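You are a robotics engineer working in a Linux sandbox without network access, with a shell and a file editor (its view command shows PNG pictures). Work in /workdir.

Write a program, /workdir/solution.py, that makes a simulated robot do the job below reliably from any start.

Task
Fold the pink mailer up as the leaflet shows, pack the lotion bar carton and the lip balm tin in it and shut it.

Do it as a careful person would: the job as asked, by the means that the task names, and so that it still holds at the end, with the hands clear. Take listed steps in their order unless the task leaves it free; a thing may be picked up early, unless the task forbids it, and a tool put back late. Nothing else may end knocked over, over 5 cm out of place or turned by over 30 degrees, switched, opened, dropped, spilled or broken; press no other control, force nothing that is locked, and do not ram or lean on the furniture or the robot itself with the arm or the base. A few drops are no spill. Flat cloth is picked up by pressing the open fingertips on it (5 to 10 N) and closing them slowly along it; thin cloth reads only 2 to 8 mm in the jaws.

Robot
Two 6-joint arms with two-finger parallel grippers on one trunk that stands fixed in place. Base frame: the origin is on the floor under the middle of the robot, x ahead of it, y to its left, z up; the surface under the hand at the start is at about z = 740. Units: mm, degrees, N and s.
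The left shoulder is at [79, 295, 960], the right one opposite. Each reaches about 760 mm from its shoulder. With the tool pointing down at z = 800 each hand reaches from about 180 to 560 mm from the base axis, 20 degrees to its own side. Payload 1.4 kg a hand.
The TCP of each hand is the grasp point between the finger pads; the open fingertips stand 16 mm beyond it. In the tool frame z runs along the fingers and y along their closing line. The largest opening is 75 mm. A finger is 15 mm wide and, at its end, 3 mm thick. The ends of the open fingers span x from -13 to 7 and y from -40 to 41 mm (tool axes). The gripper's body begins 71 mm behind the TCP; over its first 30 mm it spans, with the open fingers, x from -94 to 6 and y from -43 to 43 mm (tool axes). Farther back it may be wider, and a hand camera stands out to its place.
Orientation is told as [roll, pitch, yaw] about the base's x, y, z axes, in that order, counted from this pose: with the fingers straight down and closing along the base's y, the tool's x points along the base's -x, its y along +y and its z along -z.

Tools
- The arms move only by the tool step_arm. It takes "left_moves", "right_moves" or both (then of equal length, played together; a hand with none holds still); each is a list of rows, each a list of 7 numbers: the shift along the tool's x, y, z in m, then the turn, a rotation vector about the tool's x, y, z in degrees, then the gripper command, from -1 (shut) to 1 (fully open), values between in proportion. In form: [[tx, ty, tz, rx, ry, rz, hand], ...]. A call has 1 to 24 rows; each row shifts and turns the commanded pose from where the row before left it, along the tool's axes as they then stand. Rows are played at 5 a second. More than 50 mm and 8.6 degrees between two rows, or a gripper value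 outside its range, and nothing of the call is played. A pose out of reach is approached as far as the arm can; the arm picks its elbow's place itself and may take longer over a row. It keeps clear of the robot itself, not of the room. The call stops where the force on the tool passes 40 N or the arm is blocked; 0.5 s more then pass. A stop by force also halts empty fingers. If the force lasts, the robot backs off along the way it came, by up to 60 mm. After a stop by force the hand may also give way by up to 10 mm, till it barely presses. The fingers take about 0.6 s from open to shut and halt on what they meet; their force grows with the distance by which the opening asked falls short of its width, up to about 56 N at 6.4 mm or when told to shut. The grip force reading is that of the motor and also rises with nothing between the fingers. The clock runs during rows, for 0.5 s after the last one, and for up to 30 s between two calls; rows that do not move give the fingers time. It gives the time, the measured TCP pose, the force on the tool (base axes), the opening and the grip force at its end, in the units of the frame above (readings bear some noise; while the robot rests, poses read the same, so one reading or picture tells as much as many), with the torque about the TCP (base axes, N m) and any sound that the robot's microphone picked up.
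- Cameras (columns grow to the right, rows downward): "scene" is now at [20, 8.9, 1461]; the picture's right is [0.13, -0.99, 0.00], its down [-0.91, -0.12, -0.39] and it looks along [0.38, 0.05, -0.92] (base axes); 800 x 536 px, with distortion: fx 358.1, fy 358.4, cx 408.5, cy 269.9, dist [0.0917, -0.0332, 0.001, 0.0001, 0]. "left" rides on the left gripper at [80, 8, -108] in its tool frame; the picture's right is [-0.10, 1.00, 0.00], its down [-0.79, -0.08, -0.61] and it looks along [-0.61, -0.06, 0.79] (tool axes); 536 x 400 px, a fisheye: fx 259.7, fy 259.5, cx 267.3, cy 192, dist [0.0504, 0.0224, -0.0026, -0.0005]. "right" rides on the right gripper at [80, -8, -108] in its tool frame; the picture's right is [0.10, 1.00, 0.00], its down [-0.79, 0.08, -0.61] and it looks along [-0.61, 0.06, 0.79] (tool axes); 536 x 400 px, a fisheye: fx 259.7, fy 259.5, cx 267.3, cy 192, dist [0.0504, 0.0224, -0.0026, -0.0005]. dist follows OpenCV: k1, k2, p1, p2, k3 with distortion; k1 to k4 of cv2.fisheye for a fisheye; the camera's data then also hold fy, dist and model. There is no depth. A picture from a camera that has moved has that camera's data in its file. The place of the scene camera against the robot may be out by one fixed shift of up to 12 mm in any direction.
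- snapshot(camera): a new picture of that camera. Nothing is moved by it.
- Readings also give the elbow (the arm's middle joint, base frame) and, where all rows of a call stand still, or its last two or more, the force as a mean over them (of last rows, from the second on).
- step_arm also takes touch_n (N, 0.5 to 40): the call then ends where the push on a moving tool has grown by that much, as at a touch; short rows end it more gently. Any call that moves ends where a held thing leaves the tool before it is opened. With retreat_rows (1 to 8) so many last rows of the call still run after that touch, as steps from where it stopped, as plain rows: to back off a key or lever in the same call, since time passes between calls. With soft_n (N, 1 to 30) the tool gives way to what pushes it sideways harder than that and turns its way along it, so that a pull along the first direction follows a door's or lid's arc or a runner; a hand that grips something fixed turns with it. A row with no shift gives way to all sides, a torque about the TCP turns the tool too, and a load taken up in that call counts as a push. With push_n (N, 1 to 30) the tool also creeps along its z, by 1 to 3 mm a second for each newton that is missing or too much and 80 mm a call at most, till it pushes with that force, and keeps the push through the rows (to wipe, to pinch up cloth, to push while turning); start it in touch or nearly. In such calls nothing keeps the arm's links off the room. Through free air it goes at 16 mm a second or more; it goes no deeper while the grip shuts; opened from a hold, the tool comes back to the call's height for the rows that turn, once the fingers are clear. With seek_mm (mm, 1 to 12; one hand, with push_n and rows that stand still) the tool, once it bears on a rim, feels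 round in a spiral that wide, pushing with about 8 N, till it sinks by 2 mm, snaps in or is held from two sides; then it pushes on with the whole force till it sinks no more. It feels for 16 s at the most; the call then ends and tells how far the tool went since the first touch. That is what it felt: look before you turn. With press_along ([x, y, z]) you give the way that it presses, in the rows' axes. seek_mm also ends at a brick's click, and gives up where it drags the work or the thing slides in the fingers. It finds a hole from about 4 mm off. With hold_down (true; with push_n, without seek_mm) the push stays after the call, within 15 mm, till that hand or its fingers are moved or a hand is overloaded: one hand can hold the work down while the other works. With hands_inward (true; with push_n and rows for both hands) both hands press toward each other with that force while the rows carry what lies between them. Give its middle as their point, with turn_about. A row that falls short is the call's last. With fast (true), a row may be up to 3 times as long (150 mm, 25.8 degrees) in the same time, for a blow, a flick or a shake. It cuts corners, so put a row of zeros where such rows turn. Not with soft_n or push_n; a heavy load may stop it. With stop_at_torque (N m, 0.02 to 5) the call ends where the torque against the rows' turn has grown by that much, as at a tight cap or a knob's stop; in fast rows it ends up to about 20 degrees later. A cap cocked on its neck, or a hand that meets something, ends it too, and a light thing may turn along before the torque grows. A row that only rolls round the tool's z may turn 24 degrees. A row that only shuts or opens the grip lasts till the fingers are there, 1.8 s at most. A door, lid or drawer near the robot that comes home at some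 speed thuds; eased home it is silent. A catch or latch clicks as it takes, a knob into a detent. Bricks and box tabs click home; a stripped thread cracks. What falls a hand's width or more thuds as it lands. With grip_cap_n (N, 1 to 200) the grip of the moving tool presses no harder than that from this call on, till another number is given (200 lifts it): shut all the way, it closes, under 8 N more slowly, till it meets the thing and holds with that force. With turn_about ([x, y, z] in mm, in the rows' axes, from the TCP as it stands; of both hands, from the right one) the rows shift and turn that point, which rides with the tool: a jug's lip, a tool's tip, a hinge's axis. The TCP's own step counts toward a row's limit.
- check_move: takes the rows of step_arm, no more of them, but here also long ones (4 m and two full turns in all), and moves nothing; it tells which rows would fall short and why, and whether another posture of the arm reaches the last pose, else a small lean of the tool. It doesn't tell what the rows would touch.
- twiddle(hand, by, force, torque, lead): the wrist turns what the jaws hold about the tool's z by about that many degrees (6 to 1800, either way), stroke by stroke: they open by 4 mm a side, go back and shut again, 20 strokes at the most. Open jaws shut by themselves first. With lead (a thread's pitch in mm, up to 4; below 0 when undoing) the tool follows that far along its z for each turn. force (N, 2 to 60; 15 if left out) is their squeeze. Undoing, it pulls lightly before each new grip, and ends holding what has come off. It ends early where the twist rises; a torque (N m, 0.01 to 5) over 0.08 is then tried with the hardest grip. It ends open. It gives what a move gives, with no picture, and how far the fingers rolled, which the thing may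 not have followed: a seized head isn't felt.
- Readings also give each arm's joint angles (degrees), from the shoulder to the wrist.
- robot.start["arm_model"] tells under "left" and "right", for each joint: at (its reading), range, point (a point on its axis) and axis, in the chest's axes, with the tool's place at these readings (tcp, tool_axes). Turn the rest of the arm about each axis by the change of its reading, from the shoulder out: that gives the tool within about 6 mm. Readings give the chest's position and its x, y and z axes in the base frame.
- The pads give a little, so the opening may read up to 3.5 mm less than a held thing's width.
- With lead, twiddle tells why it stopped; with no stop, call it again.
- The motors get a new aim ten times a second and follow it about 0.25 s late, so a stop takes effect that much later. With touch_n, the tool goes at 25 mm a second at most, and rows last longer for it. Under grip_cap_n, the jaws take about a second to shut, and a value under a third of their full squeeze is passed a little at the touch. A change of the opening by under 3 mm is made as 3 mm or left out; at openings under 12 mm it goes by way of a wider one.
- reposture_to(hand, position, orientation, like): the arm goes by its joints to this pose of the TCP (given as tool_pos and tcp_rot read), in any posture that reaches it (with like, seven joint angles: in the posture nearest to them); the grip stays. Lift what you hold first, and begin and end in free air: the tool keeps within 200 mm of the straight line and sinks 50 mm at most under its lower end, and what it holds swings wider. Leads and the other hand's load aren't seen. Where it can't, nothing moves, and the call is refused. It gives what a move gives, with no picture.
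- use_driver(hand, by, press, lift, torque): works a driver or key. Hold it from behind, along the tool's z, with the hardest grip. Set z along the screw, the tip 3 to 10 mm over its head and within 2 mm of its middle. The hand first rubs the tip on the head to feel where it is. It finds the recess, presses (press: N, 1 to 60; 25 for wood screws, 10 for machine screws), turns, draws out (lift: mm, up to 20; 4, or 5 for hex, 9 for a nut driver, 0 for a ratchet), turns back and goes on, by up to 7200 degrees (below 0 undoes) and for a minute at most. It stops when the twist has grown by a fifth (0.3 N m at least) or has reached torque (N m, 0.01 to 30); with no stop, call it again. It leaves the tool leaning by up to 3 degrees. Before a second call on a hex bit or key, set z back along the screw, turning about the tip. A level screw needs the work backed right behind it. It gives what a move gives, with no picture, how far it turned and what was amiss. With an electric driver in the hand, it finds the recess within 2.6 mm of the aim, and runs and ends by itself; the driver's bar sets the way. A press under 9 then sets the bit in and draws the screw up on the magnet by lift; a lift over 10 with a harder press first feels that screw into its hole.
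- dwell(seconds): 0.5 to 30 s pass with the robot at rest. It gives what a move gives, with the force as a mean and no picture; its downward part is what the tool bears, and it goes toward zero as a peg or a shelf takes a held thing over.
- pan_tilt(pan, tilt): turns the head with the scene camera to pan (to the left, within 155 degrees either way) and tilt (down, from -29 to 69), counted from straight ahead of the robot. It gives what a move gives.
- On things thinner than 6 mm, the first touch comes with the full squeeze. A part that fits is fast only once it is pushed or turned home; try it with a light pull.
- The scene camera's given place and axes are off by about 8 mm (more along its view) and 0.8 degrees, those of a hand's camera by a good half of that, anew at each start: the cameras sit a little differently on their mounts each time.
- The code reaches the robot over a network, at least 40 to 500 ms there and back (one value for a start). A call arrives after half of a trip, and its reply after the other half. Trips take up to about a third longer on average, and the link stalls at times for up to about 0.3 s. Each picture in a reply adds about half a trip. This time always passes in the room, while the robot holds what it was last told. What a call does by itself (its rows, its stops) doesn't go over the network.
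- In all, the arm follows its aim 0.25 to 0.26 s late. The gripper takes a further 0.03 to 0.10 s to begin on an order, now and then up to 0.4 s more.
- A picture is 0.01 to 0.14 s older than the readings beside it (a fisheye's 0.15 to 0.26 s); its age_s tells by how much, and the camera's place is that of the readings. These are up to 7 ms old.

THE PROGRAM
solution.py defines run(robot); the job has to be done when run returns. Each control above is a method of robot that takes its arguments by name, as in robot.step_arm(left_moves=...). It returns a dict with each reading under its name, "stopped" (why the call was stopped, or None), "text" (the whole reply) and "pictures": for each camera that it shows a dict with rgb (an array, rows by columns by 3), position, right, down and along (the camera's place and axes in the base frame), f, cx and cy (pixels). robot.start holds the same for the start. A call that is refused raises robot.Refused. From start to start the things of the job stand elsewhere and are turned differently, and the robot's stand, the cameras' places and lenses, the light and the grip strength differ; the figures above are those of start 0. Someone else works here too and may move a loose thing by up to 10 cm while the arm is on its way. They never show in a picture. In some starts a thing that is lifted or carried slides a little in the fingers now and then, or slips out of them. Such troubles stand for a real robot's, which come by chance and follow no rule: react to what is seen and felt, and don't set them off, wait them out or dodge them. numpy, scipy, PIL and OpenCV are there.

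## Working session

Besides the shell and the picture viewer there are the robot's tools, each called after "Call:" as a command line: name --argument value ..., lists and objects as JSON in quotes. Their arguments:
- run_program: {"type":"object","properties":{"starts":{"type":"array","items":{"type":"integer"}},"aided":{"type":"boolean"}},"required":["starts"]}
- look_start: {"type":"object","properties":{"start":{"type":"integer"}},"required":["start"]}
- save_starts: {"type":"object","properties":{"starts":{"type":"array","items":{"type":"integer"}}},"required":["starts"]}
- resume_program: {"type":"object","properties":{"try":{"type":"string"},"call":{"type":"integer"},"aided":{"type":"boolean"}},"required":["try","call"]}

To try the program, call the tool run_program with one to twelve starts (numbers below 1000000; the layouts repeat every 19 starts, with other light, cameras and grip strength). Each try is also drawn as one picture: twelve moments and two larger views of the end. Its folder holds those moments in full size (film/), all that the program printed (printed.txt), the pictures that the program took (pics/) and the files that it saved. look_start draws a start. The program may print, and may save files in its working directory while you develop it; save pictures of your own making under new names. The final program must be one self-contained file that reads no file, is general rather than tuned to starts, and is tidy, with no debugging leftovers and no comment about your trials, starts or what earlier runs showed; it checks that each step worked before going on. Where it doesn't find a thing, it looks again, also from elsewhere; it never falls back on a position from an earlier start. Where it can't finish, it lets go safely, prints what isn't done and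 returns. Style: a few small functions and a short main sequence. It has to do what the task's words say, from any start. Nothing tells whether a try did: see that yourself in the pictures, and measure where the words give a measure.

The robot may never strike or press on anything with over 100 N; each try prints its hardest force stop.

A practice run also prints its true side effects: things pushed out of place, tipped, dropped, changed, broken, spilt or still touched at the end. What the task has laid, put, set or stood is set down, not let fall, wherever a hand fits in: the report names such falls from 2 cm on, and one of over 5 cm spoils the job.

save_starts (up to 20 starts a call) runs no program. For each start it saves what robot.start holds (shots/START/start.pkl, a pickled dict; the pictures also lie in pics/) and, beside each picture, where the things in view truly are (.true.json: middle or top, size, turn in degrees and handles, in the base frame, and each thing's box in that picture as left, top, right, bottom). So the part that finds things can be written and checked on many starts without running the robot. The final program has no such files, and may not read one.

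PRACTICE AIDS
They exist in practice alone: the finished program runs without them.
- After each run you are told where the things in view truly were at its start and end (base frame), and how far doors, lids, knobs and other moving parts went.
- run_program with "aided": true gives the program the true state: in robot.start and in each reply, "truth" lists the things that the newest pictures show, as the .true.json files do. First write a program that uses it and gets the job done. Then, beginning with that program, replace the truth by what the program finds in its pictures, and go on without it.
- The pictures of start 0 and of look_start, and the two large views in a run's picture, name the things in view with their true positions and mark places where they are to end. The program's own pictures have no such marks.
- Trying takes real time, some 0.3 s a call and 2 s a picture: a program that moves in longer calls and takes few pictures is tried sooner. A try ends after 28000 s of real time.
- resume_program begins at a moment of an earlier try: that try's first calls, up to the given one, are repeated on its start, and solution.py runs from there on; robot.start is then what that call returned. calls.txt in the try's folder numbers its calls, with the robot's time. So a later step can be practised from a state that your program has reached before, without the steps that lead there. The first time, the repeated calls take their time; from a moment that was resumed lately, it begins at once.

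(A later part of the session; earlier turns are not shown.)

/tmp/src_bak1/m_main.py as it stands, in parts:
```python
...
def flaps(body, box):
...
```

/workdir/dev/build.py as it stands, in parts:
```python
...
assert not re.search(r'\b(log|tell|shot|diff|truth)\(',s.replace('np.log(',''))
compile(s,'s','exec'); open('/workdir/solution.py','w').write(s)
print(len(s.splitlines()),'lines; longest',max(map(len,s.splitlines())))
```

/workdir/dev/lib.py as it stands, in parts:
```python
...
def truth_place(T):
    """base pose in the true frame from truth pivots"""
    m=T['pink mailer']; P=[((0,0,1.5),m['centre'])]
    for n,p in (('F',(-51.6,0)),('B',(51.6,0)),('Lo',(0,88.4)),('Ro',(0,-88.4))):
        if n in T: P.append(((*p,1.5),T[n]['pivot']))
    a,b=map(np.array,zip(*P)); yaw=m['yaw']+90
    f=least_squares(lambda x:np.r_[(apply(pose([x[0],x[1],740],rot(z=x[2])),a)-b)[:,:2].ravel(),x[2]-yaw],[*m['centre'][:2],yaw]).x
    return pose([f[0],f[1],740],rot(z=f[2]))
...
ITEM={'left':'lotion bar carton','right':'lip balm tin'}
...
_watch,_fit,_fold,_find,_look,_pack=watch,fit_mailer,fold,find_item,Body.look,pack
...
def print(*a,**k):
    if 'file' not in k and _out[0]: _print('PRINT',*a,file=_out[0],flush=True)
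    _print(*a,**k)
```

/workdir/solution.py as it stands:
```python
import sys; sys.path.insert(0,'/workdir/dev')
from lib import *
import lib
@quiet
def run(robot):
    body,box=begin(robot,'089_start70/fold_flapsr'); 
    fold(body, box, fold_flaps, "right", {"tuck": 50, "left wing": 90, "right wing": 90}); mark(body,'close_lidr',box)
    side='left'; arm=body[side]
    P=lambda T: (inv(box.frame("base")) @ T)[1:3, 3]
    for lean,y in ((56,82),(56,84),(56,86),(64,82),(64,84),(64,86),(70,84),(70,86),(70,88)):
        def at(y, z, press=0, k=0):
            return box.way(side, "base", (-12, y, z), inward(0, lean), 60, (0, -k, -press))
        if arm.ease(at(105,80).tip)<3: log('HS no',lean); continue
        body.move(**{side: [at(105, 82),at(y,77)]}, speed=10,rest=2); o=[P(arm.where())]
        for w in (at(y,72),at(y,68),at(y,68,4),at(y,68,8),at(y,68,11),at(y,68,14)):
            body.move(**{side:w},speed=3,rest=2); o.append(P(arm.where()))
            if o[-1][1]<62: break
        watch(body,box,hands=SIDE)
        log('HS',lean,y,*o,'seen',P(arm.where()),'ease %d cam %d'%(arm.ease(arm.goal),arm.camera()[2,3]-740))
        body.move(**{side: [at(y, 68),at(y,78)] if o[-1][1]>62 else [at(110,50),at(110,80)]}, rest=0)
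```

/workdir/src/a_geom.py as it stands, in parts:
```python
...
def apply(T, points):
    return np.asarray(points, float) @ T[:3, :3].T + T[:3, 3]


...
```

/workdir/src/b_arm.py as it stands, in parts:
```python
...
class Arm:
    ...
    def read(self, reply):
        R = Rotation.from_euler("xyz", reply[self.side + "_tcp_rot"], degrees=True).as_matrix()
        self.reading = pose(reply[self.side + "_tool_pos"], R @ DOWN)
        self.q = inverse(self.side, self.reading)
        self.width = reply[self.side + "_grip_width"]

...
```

```bash
cd /workdir; grep -E "^ITEM|hover|^(gripped|down|over) [lr] .*" runs/089_start71/out.txt | tail -14 | cut -c1-75; python3 - <<'E'
import sys; sys.path.insert(0,'/workdir/dev')
from vdata import *
for d in sorted(glob.glob('runs/08[149]_*')):
    fs=sorted(glob.glob(d+'/w*after-fold-flaps.pkl'))
    if not fs: continue
    V,box,_,_,T=pickle.load(open(fs[-1],'rb')); M=truth_place(T)
    print(d[-2:],*[apply(inv(M),T[n]['centre'])[:2] for n in ITEM.values() if n in T],end=' | ')
f=sorted(glob.glob('runs/089_start71/w*after-fold-flaps.pkl'))[-1]; V,box,*_=pickle.load(open(f,'rb')); 
cv2.imwrite('/tmp/a.png',cv2.resize(V[0][0]['rgb'][200:330,320:490,::-1],None,fx=3,fy=3))
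E
python3 - <<'E'
s=open('/workdir/solution.py').read().replace("'089_start70/fold_flapsr'); ","'089_start70/fold_flapsr')")
open('/workdir/solution.py','w').write(s)
E
```

```text
down l [ 53.5  45.9 141. ] err [-3.5 -1.7  2.3] w 2.0 B=93.5 lid=-12.5 tuck
ITEM left [439.5 320.5   0.1] [ 437.   320.8 -179.7]
  hover off [ 0.4  1.7 -0.4]
gripped l [7.3 0.7 7.8] err [7.3 0.7 1.8] w 47.1 Lfe=89.4 Lbe=89.4 Lo=89.5 
over l [ 2.1 28.8 80.9] err [-3.9  0.8 -3.1] w 47.3 F=89.1 B=89.2 lid=-13.1
down l [-4.1  2.6  5.6] err [-4.1  2.6  1.6] w 47.3 F=89.2 B=89.3 lid=-13.1
ITEM left [428.1  33.1  -0.2] [ 411.7   32.1 -178.7]
ITEM right [ 439.3 -396.     0. ] [ 438.7 -395.2  -76.7]
  hover off [ 2.  -2.1  0. ]
gripped r [-0.1  0.4  5.4] err [-0.1  0.4 -0.6] w 46.2 F=89.2 B=89.3 lid=-1
over r [  3.1 -27.   85.6] err [-2.9  1.   1.6] w 46.2 F=89.2 B=89.3 lid=-1
down r [-0.7  1.   6. ] err [-0.7  1.   2. ] w 46.2 F=89.3 B=89.3 lid=-14.4
ITEM right [430.3 -24.8   0. ] [425.  -25.  -75.7]
down r [-43.9  15.3  76.6] err [ 2.7 -4.7  8.4] w 59.3 l [-12.2  84.9  67.6
38 [ 0.7 31.2] [ -0.4 -27.1] | 43 [-2.7 31.7] [  2.7 -28.1] | 45 [ 5.8 30.5] [  5.3 -27.7] | 47 [-0.6 31. ] [  2.7 -27.9] | 50 [-2.1 30.9] [  0.9 -28.1] | 53 [ 6.5 24.6] [-16.3 -44.9] | 39 [-4.9 31.9] [  3.4 -27.7] | 40 [ 1.4 31.1] [ -0.1 -31.1] | 41 [ 3.4 28.8] [ -0.2 -30.8] | 42 [ 1.2 30.3] [  3.4 -27.7] | 44 [-4.4 29.7] [ 10.1 -28.3] | 46 [ 0.5 29.2] [  1.2 -29. ] | 48 [-0.6 31. ] [  3.1 -27.9] | 49 [-0.9 29.2] [  5.2 -29.5] | 51 [ 2.6 30.3] [  0.3 -28.1] | 52 [-4.5 31.5] [  2.4 -29.3] | 55 [-5.7 31.2] [  2.7 -29.3] | 56 [-0.5 28.1] [  1.7 -30. ] | 68 [-0.6 30. ] [  1.1 -28. ] | 69 [-0.7 29. ] [  5.5 -28.7] | 70 [ 5.4 31.5] [  2.8 -28.9] | 71 [-9.2 29.5] [  1.4 -28. ] | 72 [ 1.2 30.2] [  2.6 -30. ] | 74 [-7.4 31.5] [ -0.5 -29.2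] | 75 [-2.  31.6] [  1.6 -29.3] | 82 [ 0.1 31. ] [  3.6 -29.9] | 83 [ 0.5 31.1] [  4.2 -29.8] | 84 [ 2.1 32.3] [  4.5 -27.7] | 
```

View /tmp/a.png

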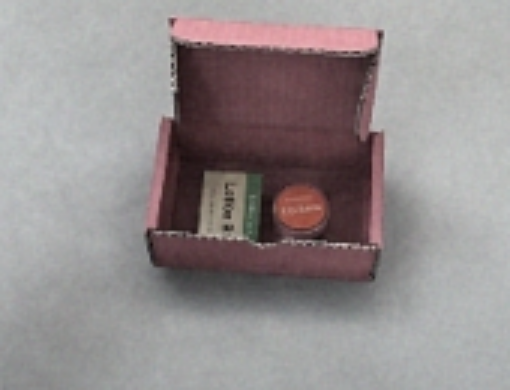

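Call:
resume_program --try "089_start70" --call 354 --aided true

```text
start 70: the program ran to its end; ended at 866 s after 154 calls; force stops 0; side effects: none; picture: runs/090_start70/film.png
truly, at the start (base frame, mm): pink mailer middle [354.0, 34.0, 741.0], turned -98.0 degrees; lotion bar carton middle [469.0, 363.0, 749.0], turned -80.0 degrees; pink mailer inside top [358.0, 34.0, 743.0], turned -98.0 degrees; lip balm tin middle [492.0, -287.0, 748.0], turned -94.0 degrees; pink mailer right outer wall middle [337.0, -83.0, 741.0], turned to -0.0 degrees (shut 90.0, open 0.0); pink mailer left wall top middle [376.0, 186.0, 741.0], turned to -0.0 degrees (shut 90.0, open 0.0); pink mailer right wall top middle [332.0, -117.0, 741.0], turned to -0.0 degrees (shut 90.0, open 0.0); pink mailer left outer wall middle [371.0, 152.0, 741.0], turned to -0.0 degrees (shut 90.0, open 0.0); pink mailer left inner wall middle [381.0, 218.0, 741.0], turned to -0.0 degrees (shut 90.0, open 0.0); pink mailer right front ear middle [259.0, -61.0, 741.0], turned to -0.0 degrees (shut 90.0, open 0.0); pink mailer right inner wall middle [328.0, -150.0, 741.0], turned to -0.0 degrees (shut 90.0, open 0.0); pink mailer right back ear middle [419.0, -84.0, 741.0], turned to 0.0 degrees (shut 90.0, open 0.0); pink mailer left front ear middle [290.0, 152.0, 741.0], turned to -0.0 degrees (shut 90.0, open 0.0); pink mailer left back ear middle [449.0, 129.0, 741.0], turned to 0.0 degrees (shut 90.0, open 0.0); pink mailer front wall middle [273.0, 46.0, 741.0], turned to 0.0 degrees (shut 90.0, open 0.0); pink mailer back wall middle [435.0, 23.0, 741.0], turned to -0.0 degrees (shut 90.0, open 0.0)
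truly, at the end (base frame, mm): pink mailer middle [393.0, 1.0, 742.0], turned -94.0 degrees; lotion bar carton middle [401.0, 32.0, 753.0], turned -4.0 degrees; lip balm tin middle [393.0, -27.0, 751.0], turned -98.0 degrees; pink mailer left wall top middle [400.0, 86.0, 802.0], turned to 94.9 degrees (shut 90.0, open 0.0); pink mailer left outer wall middle [400.0, 89.0, 772.0], turned to 89.6 degrees (shut 90.0, open 0.0); pink mailer left inner wall middle [400.0, 82.0, 772.0], turned to 84.4 degrees (shut 90.0, open 0.0); pink mailer left front ear middle [371.0, 88.0, 771.0], turned to 89.4 degrees (shut 90.0, open 0.0); pink mailer left lid wing middle [443.0, 71.0, 857.0], turned to 99.0 degrees (shut 90.0, open 0.0); pink mailer front wall middle [342.0, 5.0, 772.0], turned to 89.5 degrees (shut 90.0, open 0.0); pink mailer lid middle [458.0, -4.0, 851.0], turned to -16.4 degrees (shut 90.0, open 0.0); pink mailer back wall middle [445.0, -3.0, 772.0], turned to 90.5 degrees (shut 90.0, open 0.0); pink mailer tuck flap middle [450.0, -3.0, 914.0], turned to 69.2 degrees (shut 90.0, open 0.0); pink mailer right lid wing middle [431.0, -74.0, 857.0], turned to 103.4 degrees (shut 90.0, open 0.0); pink mailer right wall top middle [387.0, -84.0, 802.0], turned to 91.5 degrees (shut 90.0, open 0.0); pink mailer right outer wall middle [387.0, -87.0, 772.0], turned to 89.5 degrees (shut 90.0, open 0.0); mailer leaflet middle [787.0, 76.0, 873.0], turned -88.0 degrees
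truly, parts that move: pink mailer right outer wall turns from 90 (shut) to 0 (open) degrees: -0 at the start, -0.2 to 90.4 on the way, 89.5 at the end; pink mailer left wall top turns from 90 (shut) to 0 (open) degrees: -0 at the start, -0 to 99.1 on the way, 94.9 at the end; pink mailer right wall top turns from 90 (shut) to 0 (open) degrees: -0 at the start, -0.5 to 98.9 on the way, 91.5 at the end; pink mailer left outer wall turns from 90 (shut) to 0 (open) degrees: -0 at the start, -0 to 90.4 on the way, 89.6 at the end; pink mailer left inner wall turns from 90 (shut) to 0 (open) degrees: -0 at the start, -0 to 105.6 on the way, 84.4 at the end; pink mailer right front ear turns from 90 (shut) to 0 (open) degrees: -0 at the start, -22 to 169 on the way, 89.4 at the end; pink mailer right inner wall turns from 90 (shut) to 0 (open) degrees: -0 at the start, -0 to 108.2 on the way, 87.9 at the end; pink mailer right back ear turns from 90 (shut) to 0 (open) degrees: 0 at the start, -55.3 to 171.7 on the way, 89.5 at the end
```

```bash
cd /workdir; grep -E "^HS|MARK|File" runs/090*/out.txt | sed 's/  */ /g'
```

```text
MARK fold_flapsr call 354 t 635.4
MARK close_lidr call 408 t 724.5
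HS 56 82 [84.4 79.5] [84.5 74.2] [84.3 70.2] [84.7 68.4] [84.7 68.5] [83.3 69.1] [80.6 68.6] seen [80.2 68.6] ease 35 cam 77
HS 56 84 [85.1 79.1] [84.9 74.7] [84.2 70.9] [85.2 68. ] [84.5 68.3] [83.7 69. ] [81. 69.3] seen [80.7 69.3] ease 35 cam 79
HS 56 86 [86.1 78.2] [85.9 74.4] [86.3 69.9] [86.2 67.8] [86.1 68.1] [85.3 68.7] [82.9 69.3] seen [81.5 69.3] ease 35 cam 78
HS 64 82 [86.4 78.5] [85.8 71.7] [84.7 68.2] [83.6 67.9] [83.5 68.2] [82.4 68.4] [81.2 69. ] seen [80.6 69. ] ease 27 cam 59
HS 64 84 [86.9 77.8] [86.7 73.9] [86.5 69.7] [86. 68.] [86.1 68.6] [82.3 68.8] [79.7 68.8] seen [79.6 68.8] ease 27 cam 58
HS 64 86 [84.9 78.7] [85.3 73. ] [85. 70.2] [86.3 68.3] [86.4 68.8] [85.4 69.1] [82.7 69.6] seen [82.4 69.6] ease 27 cam 59
HS 70 84 [86.4 75.6] [86.2 71.7] [86.1 68.2] [83.7 68.2] [83.6 68.6] [80.5 68.8] [81. 69.4] seen [81. 69.4] ease 20 cam 44
HS 70 86 [85.5 78.2] [85.7 74.5] [85.1 69.1] [86. 68.2] [86.7 68.5] [85.9 69.1] [83.3 69.5] seen [83.1 69.5] ease 20 cam 44
HS 70 88 [86.5 80.6] [86.7 73.9] [86.6 70.1] [87. 68.6] [86.1 68.7] [84.7 69.3] [84.3 70. ] seen [84.3 70. ] ease 20 cam 44
```

```bash
cd /workdir; python3 - <<'E'
import sys; sys.path.insert(0,'/workdir/dev')
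from vdata import *
A=[]
for d in sorted(glob.glob('runs/08[49]_*')):
    fs=sorted(glob.glob(d+'/w*_pack.pkl'))[:1]+sorted(glob.glob(d+'/w*after-fold-flaps.pkl'))
    xs=[]
    for f in fs[:2]:
        V,box,_,_,T=pickle.load(open(f,'rb')); xs.append(apply(inv(truth_place(T)),T[ITEM['left']]['centre'])[0])
    s=open(d+'/out.txt').read(); s=s[s.index('MARK packl'):s.index('MARK packr')]
    g=lambda k: float(re.findall(r'\n'+k+r' l \[[^]]*\] err \[ *([-\d.]+)',s)[-1])
    A.append([g('round \\d+'),g('gripped'),g('over'),g('down'),*xs])
A=np.array(A); print(A.T); c=A[:,4]-6-A[:,3]+A[:,1]; print(c,c.mean(),c.std())
E
```

```text
[[ 2.6 -0.  -0.3 -0.5  1.7 -0.5  0.2 -1.5 -0.1 -2.2 -1.   1.6 -0.1 -0.5  0.1  6.7 -0.8 -2.8 -0.4  0.4  0.7  5.3]
 [ 2.3 -0.8 -2.1 -0.7  2.1 -1.6 -0.6  1.2 -0.9 -1.4  3.3  1.9 -0.3  0.2 -0.9  7.3 -1.6 -0.5 -0.2 -1.1  0.5 -3. ]
 [-7.5 -1.9 -4.3 -4.5 -3.6 -4.6 -3.8 -5.2 -2.6 -2.1 -4.1 -0.3 -5.9 -4.9 -2.7 -3.9 -3.8 -5.4 -4.  -2.2 -1.5 -3.7]
 [-5.1 -1.7 -0.4 -4.4 -4.1 -4.1 -1.6 -4.8 -2.4 -5.2 -5.2 -0.8 -3.5 -3.  -2.6 -4.1 -2.6 -6.4 -5.4 -3.2 -1.2 -4.5]
 [-4.3  2.1  3.   1.5 -3.9  2.3  0.3 -0.6  2.4 -4.1 -4.2  0.5  0.2  0.   5.8 -9.4  1.2 -7.5 -1.8  1.   2.2  2.8]
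 [-4.9  1.4  3.4  1.2 -4.4  0.5 -0.6 -0.9  2.6 -4.5 -5.7 -0.5 -0.6 -0.7  5.4 -9.2  1.2 -7.4 -2.   0.1  0.5  2.1]]
[-2.9 -3.  -4.7 -0.8 -3.7 -1.2 -4.7 -0.6 -2.1 -6.3 -1.7 -2.8 -2.6 -2.8  1.5 -4.  -3.8 -7.6 -2.6 -2.9 -2.1 -1.7] -2.8671745215726516 1.8934165022198055
```

```bash
cd /workdir; cat src/h_pack.py; cat src/i_lid.py; cat src/m_main.py
```

```text
# ---------------------------------------------------------------- packing

def with_item(place, height, opening=0, pitch=0):
    """The waypoint of a hand round an item; pitched with the fingertips ahead, it reaches farther."""
    return Way(pose(place[:3, 3] + [0, 0, 6 + height], rot(y=-pitch) @ place[:3, :3] @ hand(0, 24)), opening)


def beside(side):
    return [410, 290 * SIDE[side], TABLE]


def has_item(arm):
    return arm.opening == 0 and 38 < arm.width < 56


def hover(body, side, item):
    """Bring the open hand over an item and look at it; gives its pose as the hand will have it, and the hand's pitch."""
    arm, (name, spot) = body[side], ITEMS[side]
    body.move(**{side: with_item(pose(beside(side)), 90, 75)}, rest=0)
    for _ in range(4):
        item = max((item, item @ pose(R=rot(z=180))), key=lambda T: arm.ease(with_item(T, 20, pitch=8).tip))
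        pitch = next((p for p in (0, 3, 6, 9) if arm.ease(with_item(item, 30, pitch=p).tip) > 18), 12)
        body.move(**{side: [with_item(pose(beside(side), item[:3, :3]), 70, 75), with_item(item, 30, 75, pitch)]})
        body.settle(side, within=2)
        seen = spot(body.look(side))
        if seen is None:
            break
        x, y, _, _, _, turn = untwist(inv(item) @ seen)
        off = [x, y, (turn + 90) % 180 - 90]
        item = item @ slide(off)
        log("  hover off", np.array(off))  # DEV
        if norm(off) < 12:
            return item, pitch
    raise Failed("the %s is not where it was" % name)


def pick(body, side, item):
    """Grip an item lightly by its sides and lift it a little; gives its pose as the hand has it."""
    item, pitch = hover(body, side, item)
    body.move(**{side: [with_item(item, height, 75, pitch) for height in (24, pitch / 3)]}, speed=8)
    body.settle(side, within=1.2)
    tell(body, "round %d" % pitch, item, side)  # DEV
    body.cap_grip(side, 9)
    body.move(**{side: with_item(item, pitch / 3, 0, pitch)}, rest=6)
    tell(body, "gripped", item, side)  # DEV
    bring(body, side, with_item(item, 14, 0, pitch), 8)
    return item


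def bring(body, side, path, speed):
    body.move(**{side: path}, speed=speed)
    if not has_item(body[side]):
        raise Failed("the %s is not in the fingers" % ITEMS[side][0])


def put(body, side, place):
    """Set the held item down at this pose."""
    opening = body[side].width + 8
    bring(body, side, with_item(place, 8), 10)
    body.settle(side, within=1.5)
    body.move(**{side: with_item(place, -2)}, speed=3)
    tell(body, "down", place, side)  # DEV
    body.move(**{side: with_item(place, 0, opening)}, rest=2)
    body.cap_grip(side, 200)
    body.move(**{side: with_item(place, 85, opening)}, speed=15, rest=0)


def make_room(body, side, box):
    """Set an item farther aside if it lies where the mailer will be slid and folded."""
    edge = np.concatenate([PANELS[side + " " + name][2] for name in ("front ear", "inner")])
    swept = np.concatenate([apply(between(box.place, flat_place(box), t), np.c_[edge, 0 * edge[:, 0]]) for t in np.linspace(0, 1, 20)])

    def spare(item):
        return norm(swept - item[:3, 3], axis=1).min() - {"left": 92, "right": 70}[side]

    def set_aside(item):
        place = item = pick(body, side, item)
        while spare(place) < 20:
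            place = pose([np.clip(440 - place[0, 3], -5, 5), 10 * SIDE[side], 0]) @ place
        put(body, side, pose(place[:3, 3]))
    move_item(body, side, set_aside, lambda item: spare(item) > 0)


def pack(body, side, box):
    """Put this side's item into its half of the box."""
    def put_in(item):
        item = pick(body, side, item)
        watch(body, box, hands=[OTHER[side]])
        inside = box.place @ pose([6, 28 * SIDE[side], 3])
        near = inside @ pose([-15, 150 * SIDE[side], 0])
        bring(body, side, [with_item(T, 15) for T in (pose(beside(side), item[:3, :3]), pose(beside(side)), near)], 15)
        bring(body, side, [with_item(near, 75), with_item(inside, 75)], 20)
        tell(body, "over", box.place, side)  # DEV
        body.settle(side, within=3)
        put(body, side, inside)
        body.move(**{side: stand_by(side)}, rest=0)
    move_item(body, side, put_in, lambda item: (abs((inv(box.place) @ item)[:2, 3]) < [50, 70]).all())
    body.move(**{side: stand_by(side)})
    watch(body, box, hands=SIDE)


def move_item(body, side, action, is_there):
    """Repeat an action on this side's item till it is seen where it belongs."""
    for tries_left in range(5, -1, -1):
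        item = find_item(body, side)
        if is_there(item):
            return
        if tries_left:
            attempt(body, action, item)
    raise Failed("the %s could not be moved" % ITEMS[side][0])


# ---------------------------------------------------------------- the lid

def at_lid(side, box, y, front, opening, press=0):
    """The waypoint of a hand that comes at the upright lid from the side, by the place of its front finger."""
    R = rot(x=max(0, y - 70) / 5) @ ahead(90, -16)
    return box.way(side, "lid", (155, y, front - opening / 2), R, opening, (0, 0, -press))


def grip_lid(body, side, box, place):
    """Hold the upright lid across its wing, slide the box to a place and press it on the table."""
    wing = box.angles[side + " wing"]
    if wing > 45:
        fold_wing(body, side, box)
    else:
        front = max(20, 12 + 60 * sin(wing))
        body.move(**{side: [at_lid(side, box, y, front, front + 20) for y in (165, 110, 55)]}, speed=20)
        body.settle(side, within=1)
    box.angles["lid"] = -9
    body.move(**{side: at_lid(side, box, 55, 0, 0)}, rest=3)
    box.place = place
    body.move(**{side: at_lid(side, box, 55, 0, 0)}, speed=8)
    press_by_lid(body, side, box, 10)


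def press_by_lid(body, side, box, force):
    if body[side].width < 1:
        raise Failed("the lid is not in the fingers")
    body.move(**{side: at_lid(side, box, 55, 0, 0, force)})
    tell(body, "lid held", box.frame("lid"), side)  # DEV


def leave_lid(body, side, box):
    path = [at_lid(side, box, *row) for row in ((55, 0, 0), (56, 30, 36), (75, 42, 50), (145, 42, 50))]
    body.move(**{side: path + [stand_by(side)]}, speed=15, rest=0)


TUCK_SWEEP = [(angle, most, (x, 15, -3), inward(pitch, lean), 0) for angle, most, x, pitch, lean in (
    (0, 6, 253, -15, 62), (45, 5.2, 251, -15, 55), (90, 4.8, 250, -20, 45), (130, 5.2, 250, -30, 40))]


def fold_tuck(body, side, box):
    R = TUCK_SWEEP[0][3]
    body.move(**{side: [box.touch(side, "tuck", point, R, 0) for point in ((256, 130, -25), (256, 80, -25), (256, 15, -25))]}, rest=0)
    tell(body, "behind tuck", box.frame("lid"), side)  # DEV
    sweep(body, side, box, "tuck", TUCK_SWEEP)
    tell(body, "tuck in", box.frame("lid"), side)  # DEV
    back = [box.bent({"tuck": a}).touch(side, "tuck", (252, y, -3), inward(-20, 45), 0) for a, y in ((100, 15), (70, 15), (40, 15), (40, 150))]
    body.move(**{side: back}, speed=15, rest=0)
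    body.move(**{side: stand_by(side)})
    watch(body, box, "tuck", hands=[side])
    if box.angles["tuck"] < 58:
        raise Failed("the tuck flap sprang back")


def fold_wing(body, side, box):
    """Push a wing round with the front finger, get the other one behind the lid, and squeeze."""
    def at(angle, radius, opening, push=0):
        way = at_lid(side, box, 77 + radius * cos(angle), radius * sin(angle), opening)
        way.force[:3] = push * (angle > box.angles[wing]) * box.bent({wing: angle}).frame(wing)[:3, 2]
        return way
    wing, holder = side + " wing", body[OTHER[side]]
    press = holder.force
    body.move(**{side: [at(-8, 90, 6), at(-16, 42, 6), at(0, 40, 6)]}, speed=15, rest=0)
    tell(body, "behind wing", box.frame("lid"), side)  # DEV
    for row in ((25, 40, 22, 1), (50, 40, 40, 1.5), (75, 40, 48, 1.5), (100, 40, 48, 1.5), (120, 39, 42, 1), (135, 39, 33, 0)):
        way = at(*row)
        against = -1.6 * press.any() * np.r_[way.force[:3], np.cross((way.tip - holder.goal)[:3, 3], way.force[:3])]
        body.move(**{side: way, OTHER[side]: Way(holder.goal, None, press + against)}, speed=6)
        tell(body, "wing %d" % row[0], box.frame("lid"), side, OTHER[side])  # DEV
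    body.move(**{side: [at(160, 26, 11), at(180, 22, 0)]}, speed=4, rest=3)
    box.angles[wing] = 174
    press_by_lid(body, side, box, 13)


def fold_flaps(body, side, box):
    """Bend the tuck flap and both wings, each time with the other hand holding the lid."""
    other = OTHER[side]
    if box.angles["tuck"] < 56 or box.angles[side + " wing"] < 90:
        grip_lid(body, other, box, CLOSING)
        watch(body, box, hands=[side])
        if box.angles["tuck"] < 56:
            fold_tuck(body, side, box)
        fold_wing(body, side, box)
        leave_lid(body, other, box)
    else:
        grip_lid(body, side, box, CLOSING)
    watch(body, box, hands=[other])
    fold_wing(body, other, box)
    for each in SIDE:
        leave_lid(body, each, box)


def hold_side(body, side, box):
    """Hold the box down with both fingertips on top of a side wall, clear of the lid's wing."""
    def at(y, z, press=0, inwards=0):
        return box.way(side, "base", (-12, y, z), inward(0, 56), 60, (0, -inwards, -press))
    body.move(**{side: at(120, 80)}, rest=0)
    y = 84
    for _ in range(6):
        body.move(**{side: [at(105, 78), at(y, 73)]}, speed=10)
        body.move(**{side: [at(y, 68), at(y, 68, 7), at(y, 68, 14, 0.8)]}, speed=3, rest=3)
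        watch(body, box, hands=[OTHER[side]])
        tell(body, "side held", box.place, side)  # DEV
        _, out, up = mirrored(side, inv(box.frame("base")) @ body[side].where())[:3, 3]
        if up < 62:
            break
        if 83.3 < out < 88:
            return
        body.move(**{side: [at(y, 68), at(y, 76)]}, rest=0)
        y += np.clip(0.8 * (85.7 - out), -2, 2)
    raise Failed("the box could not be held by its side")


def crease_lid(body, side, box):
    """Push the lid down once, so that its crease gives."""
    def at(lid, gap=0, y=-20, push=0):
        bent = box.bent({"lid": lid})
        way = bent.touch(side, "lid", (196, y, -4 - gap), inward(0, 45), 0)
        way.force[:3] = push * bent.frame("lid")[:3, 2]
        return way
    lid = box.angles["lid"]
    body.move(**{side: [at(lid, 22, y) for y in (130, 60, -20)]}, speed=20, rest=0)
    tell(body, "behind", box.place, side)  # DEV
    stages = [(angle, push) for angle, push in ((lid, 0.5), (5, 1.5), (25, 2.5), (45, 3), (62, 3), (74, 3)) if angle >= lid]
    lead(body, side, [at(angle, push=push) for angle, push in stages])
    tell(body, "creased", box.place, side, OTHER[side])  # DEV
    body.move(**{side: [at(60), at(40), at(25, 15), at(25, 15, 130)]}, speed=15, rest=0)
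    box.angles["lid"] = 35


def shut_lid(body, side, box):
    """Pinch the tuck flap toward the lid, lower it in behind the front wall, and press the lid home."""
    def on_lid(lid, pitch, opening, push):
        bent = box.bent({"lid": lid})
        way = bent.touch(side, "lid", (181, -20, -5), inward(pitch, 42), opening)
        way.force[:3] = push * bent.frame("lid")[:3, 2]
        return way

    def astride(lid, tuck, push=0, above=0):
        bent = box.bent({"lid": lid, "tuck": tuck})
        top, flap = (inv(box.frame("base")) @ bent.frame(panel) for panel in ("lid", "tuck"))
        rear, front = apply(top, [181, -20, -2]), apply(flap, [241, -20, -2])
        x, _, z = rear - front
        return bent.way(side, "base", (rear + front) / 2 + [0, 0, 3 + above], inward(-atan2(z, x), 42), np.hypot(x, z),
                        push * top[:3, 2] - max(0, tuck - 76) / 13 * top[:3, 0])
    lid, tuck = box.angles["lid"], box.angles["tuck"]
    body.move(**{side: [astride(lid, tuck, above=above) for above in (50, 10)]}, speed=20)
    body.settle(side, within=1.5)
    tell(body, "astride", box.place, side)  # DEV
    lead(body, side, [astride(*row) for row in ((lid, tuck), (43, 92), (45, 116), (57, 116, 1), (68, 116, 2))])
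    tell(body, "tucked", box.place, side, OTHER[side])  # DEV
    box.angles["tuck"] = 104
    body.move(**{side: on_lid(66, -31, 47, 2)}, speed=5, rest=3)
    tell(body, "opened", box.place, side)  # DEV
    lead(body, side, [on_lid(*row) for row in ((72, -10, 56, 2.5), (84, 0, 60, 4))])
    body.move(**{side: on_lid(91, 0, 60, 8)}, speed=4, rest=3)
    tell(body, "down", box.place, side, OTHER[side])  # DEV
    box.angles.update(lid=90, tuck=90)


def close_lid(body, side, box):
    hold_side(body, OTHER[side], box)
    if box.angles["lid"] < 30:
        crease_lid(body, side, box)
        body.move(**{side: stand_by(side)})
    watch(body, box, "lid", "tuck", hands=[side])
    if box.angles["lid"] < 25:
        raise Failed("the lid's crease did not give")
    shut_lid(body, side, box)
    let_go(body, side, 70)
    let_go(body, OTHER[side], 40)


# ---------------------------------------------------------------- the job

def withdraw(body):
    """Set down or let go whatever the hands hold, and draw them back the way that they point."""
    for side, arm in sorted(body.arms.items(), key=lambda entry: -entry[1].reading[2, 3]):
        if has_item(arm):
            aside = pose(beside(side))
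            height = 15 if abs(arm.goal[1, 3]) > 170 else 80
            body.move(**{side: [with_item(pose([*arm.goal[:2, 3], TABLE]), height), with_item(aside, height)]}, speed=15)
            put(body, side, aside)
        here = arm.where()
        body.cap_grip(side, 200)
        if norm((here - stand_by(side).tip)[:3, 3]) > 30:
            body.move(**{side: Way(here, min(75, arm.width + 14 * (arm.width > 1)))})
            out = pose([0, 0, 10]) @ here @ pose([0, 0, -70])
            above = pose([0, 0, max(0, TABLE + 130 - out[2, 3])]) @ out
            body.move(**{side: [Way(T) for T in (out, above) if arm.ease(T) > 2] + [stand_by(side)]}, speed=15)


def attempt(body, action, *args):
    """Do an action; if it goes wrong, get the hands clear for another try."""
    try:
        action(*args)
    except (Failed, body.robot.Refused) as trouble:
        print("Trouble:", trouble)
        withdraw(body)


def fold(body, box, action, side, least):
    """Repeat an action till the cameras show these creases at rest beyond their least angles."""
    for _ in range(4):
        attempt(body, action, body, side, box)
        body.move(**{each: stand_by(each) for each in SIDE})
        watch(body, box, *least, hands=SIDE)
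        short = [name for name in least if box.angles[name] < least[name]]
        if not short:
            return
    raise Failed("not folded: " + ", ".join(short))


def fold_long_walls(body, box):
    for side in SIDE:
        make_room(body, side, box)
    side = "left" if rotvec(box.place)[2] >= 0 else "right"
    fold(body, box, raise_back, side, {"back": 76, "front": 15})
    fold(body, box, stand_front, OTHER[side], {"front": 73})


def fold_all_ears(body, box):
    for side in SIDE:
        fold(body, box, fold_ears, side, {"back": 50, "front": 50, side + " back ear": 72, side + " front ear": 72})


def fold_side_walls(body, box):
    for side in SIDE:
        fold(body, box, close_side, side, {side + " outer": 80, side + " top": 0, side + " inner": 0})
        box.lock(side)


def pack_items(body, box):
    for side in SIDE:
        pack(body, side, box)


def shut(body, box):
    fold(body, box, fold_flaps, "right", {"tuck": 50, "left wing": 90, "right wing": 90})
    fold(body, box, close_lid, "right", {"lid": 78})


STEPS = [("stand the front and back walls up", fold_long_walls),
         ("fold the ears in", fold_all_ears),
         ("roll and lock the side walls", fold_side_walls),
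         ("pack the carton and the tin", pack_items),
         ("shut the lid", shut)]


def run(robot):
    body, done = Body(robot), 0
    try:
        box = get_ready(body)
        for name, step in STEPS:
            step(body, box)
            print("Done:", name)
            done += 1
    except (Failed, robot.Refused) as trouble:
        print("Stopped: %s. Not done: %s." % (trouble, "; ".join(name for name, _ in STEPS[done:])))
        with suppress(Failed, robot.Refused):
            withdraw(body)
```

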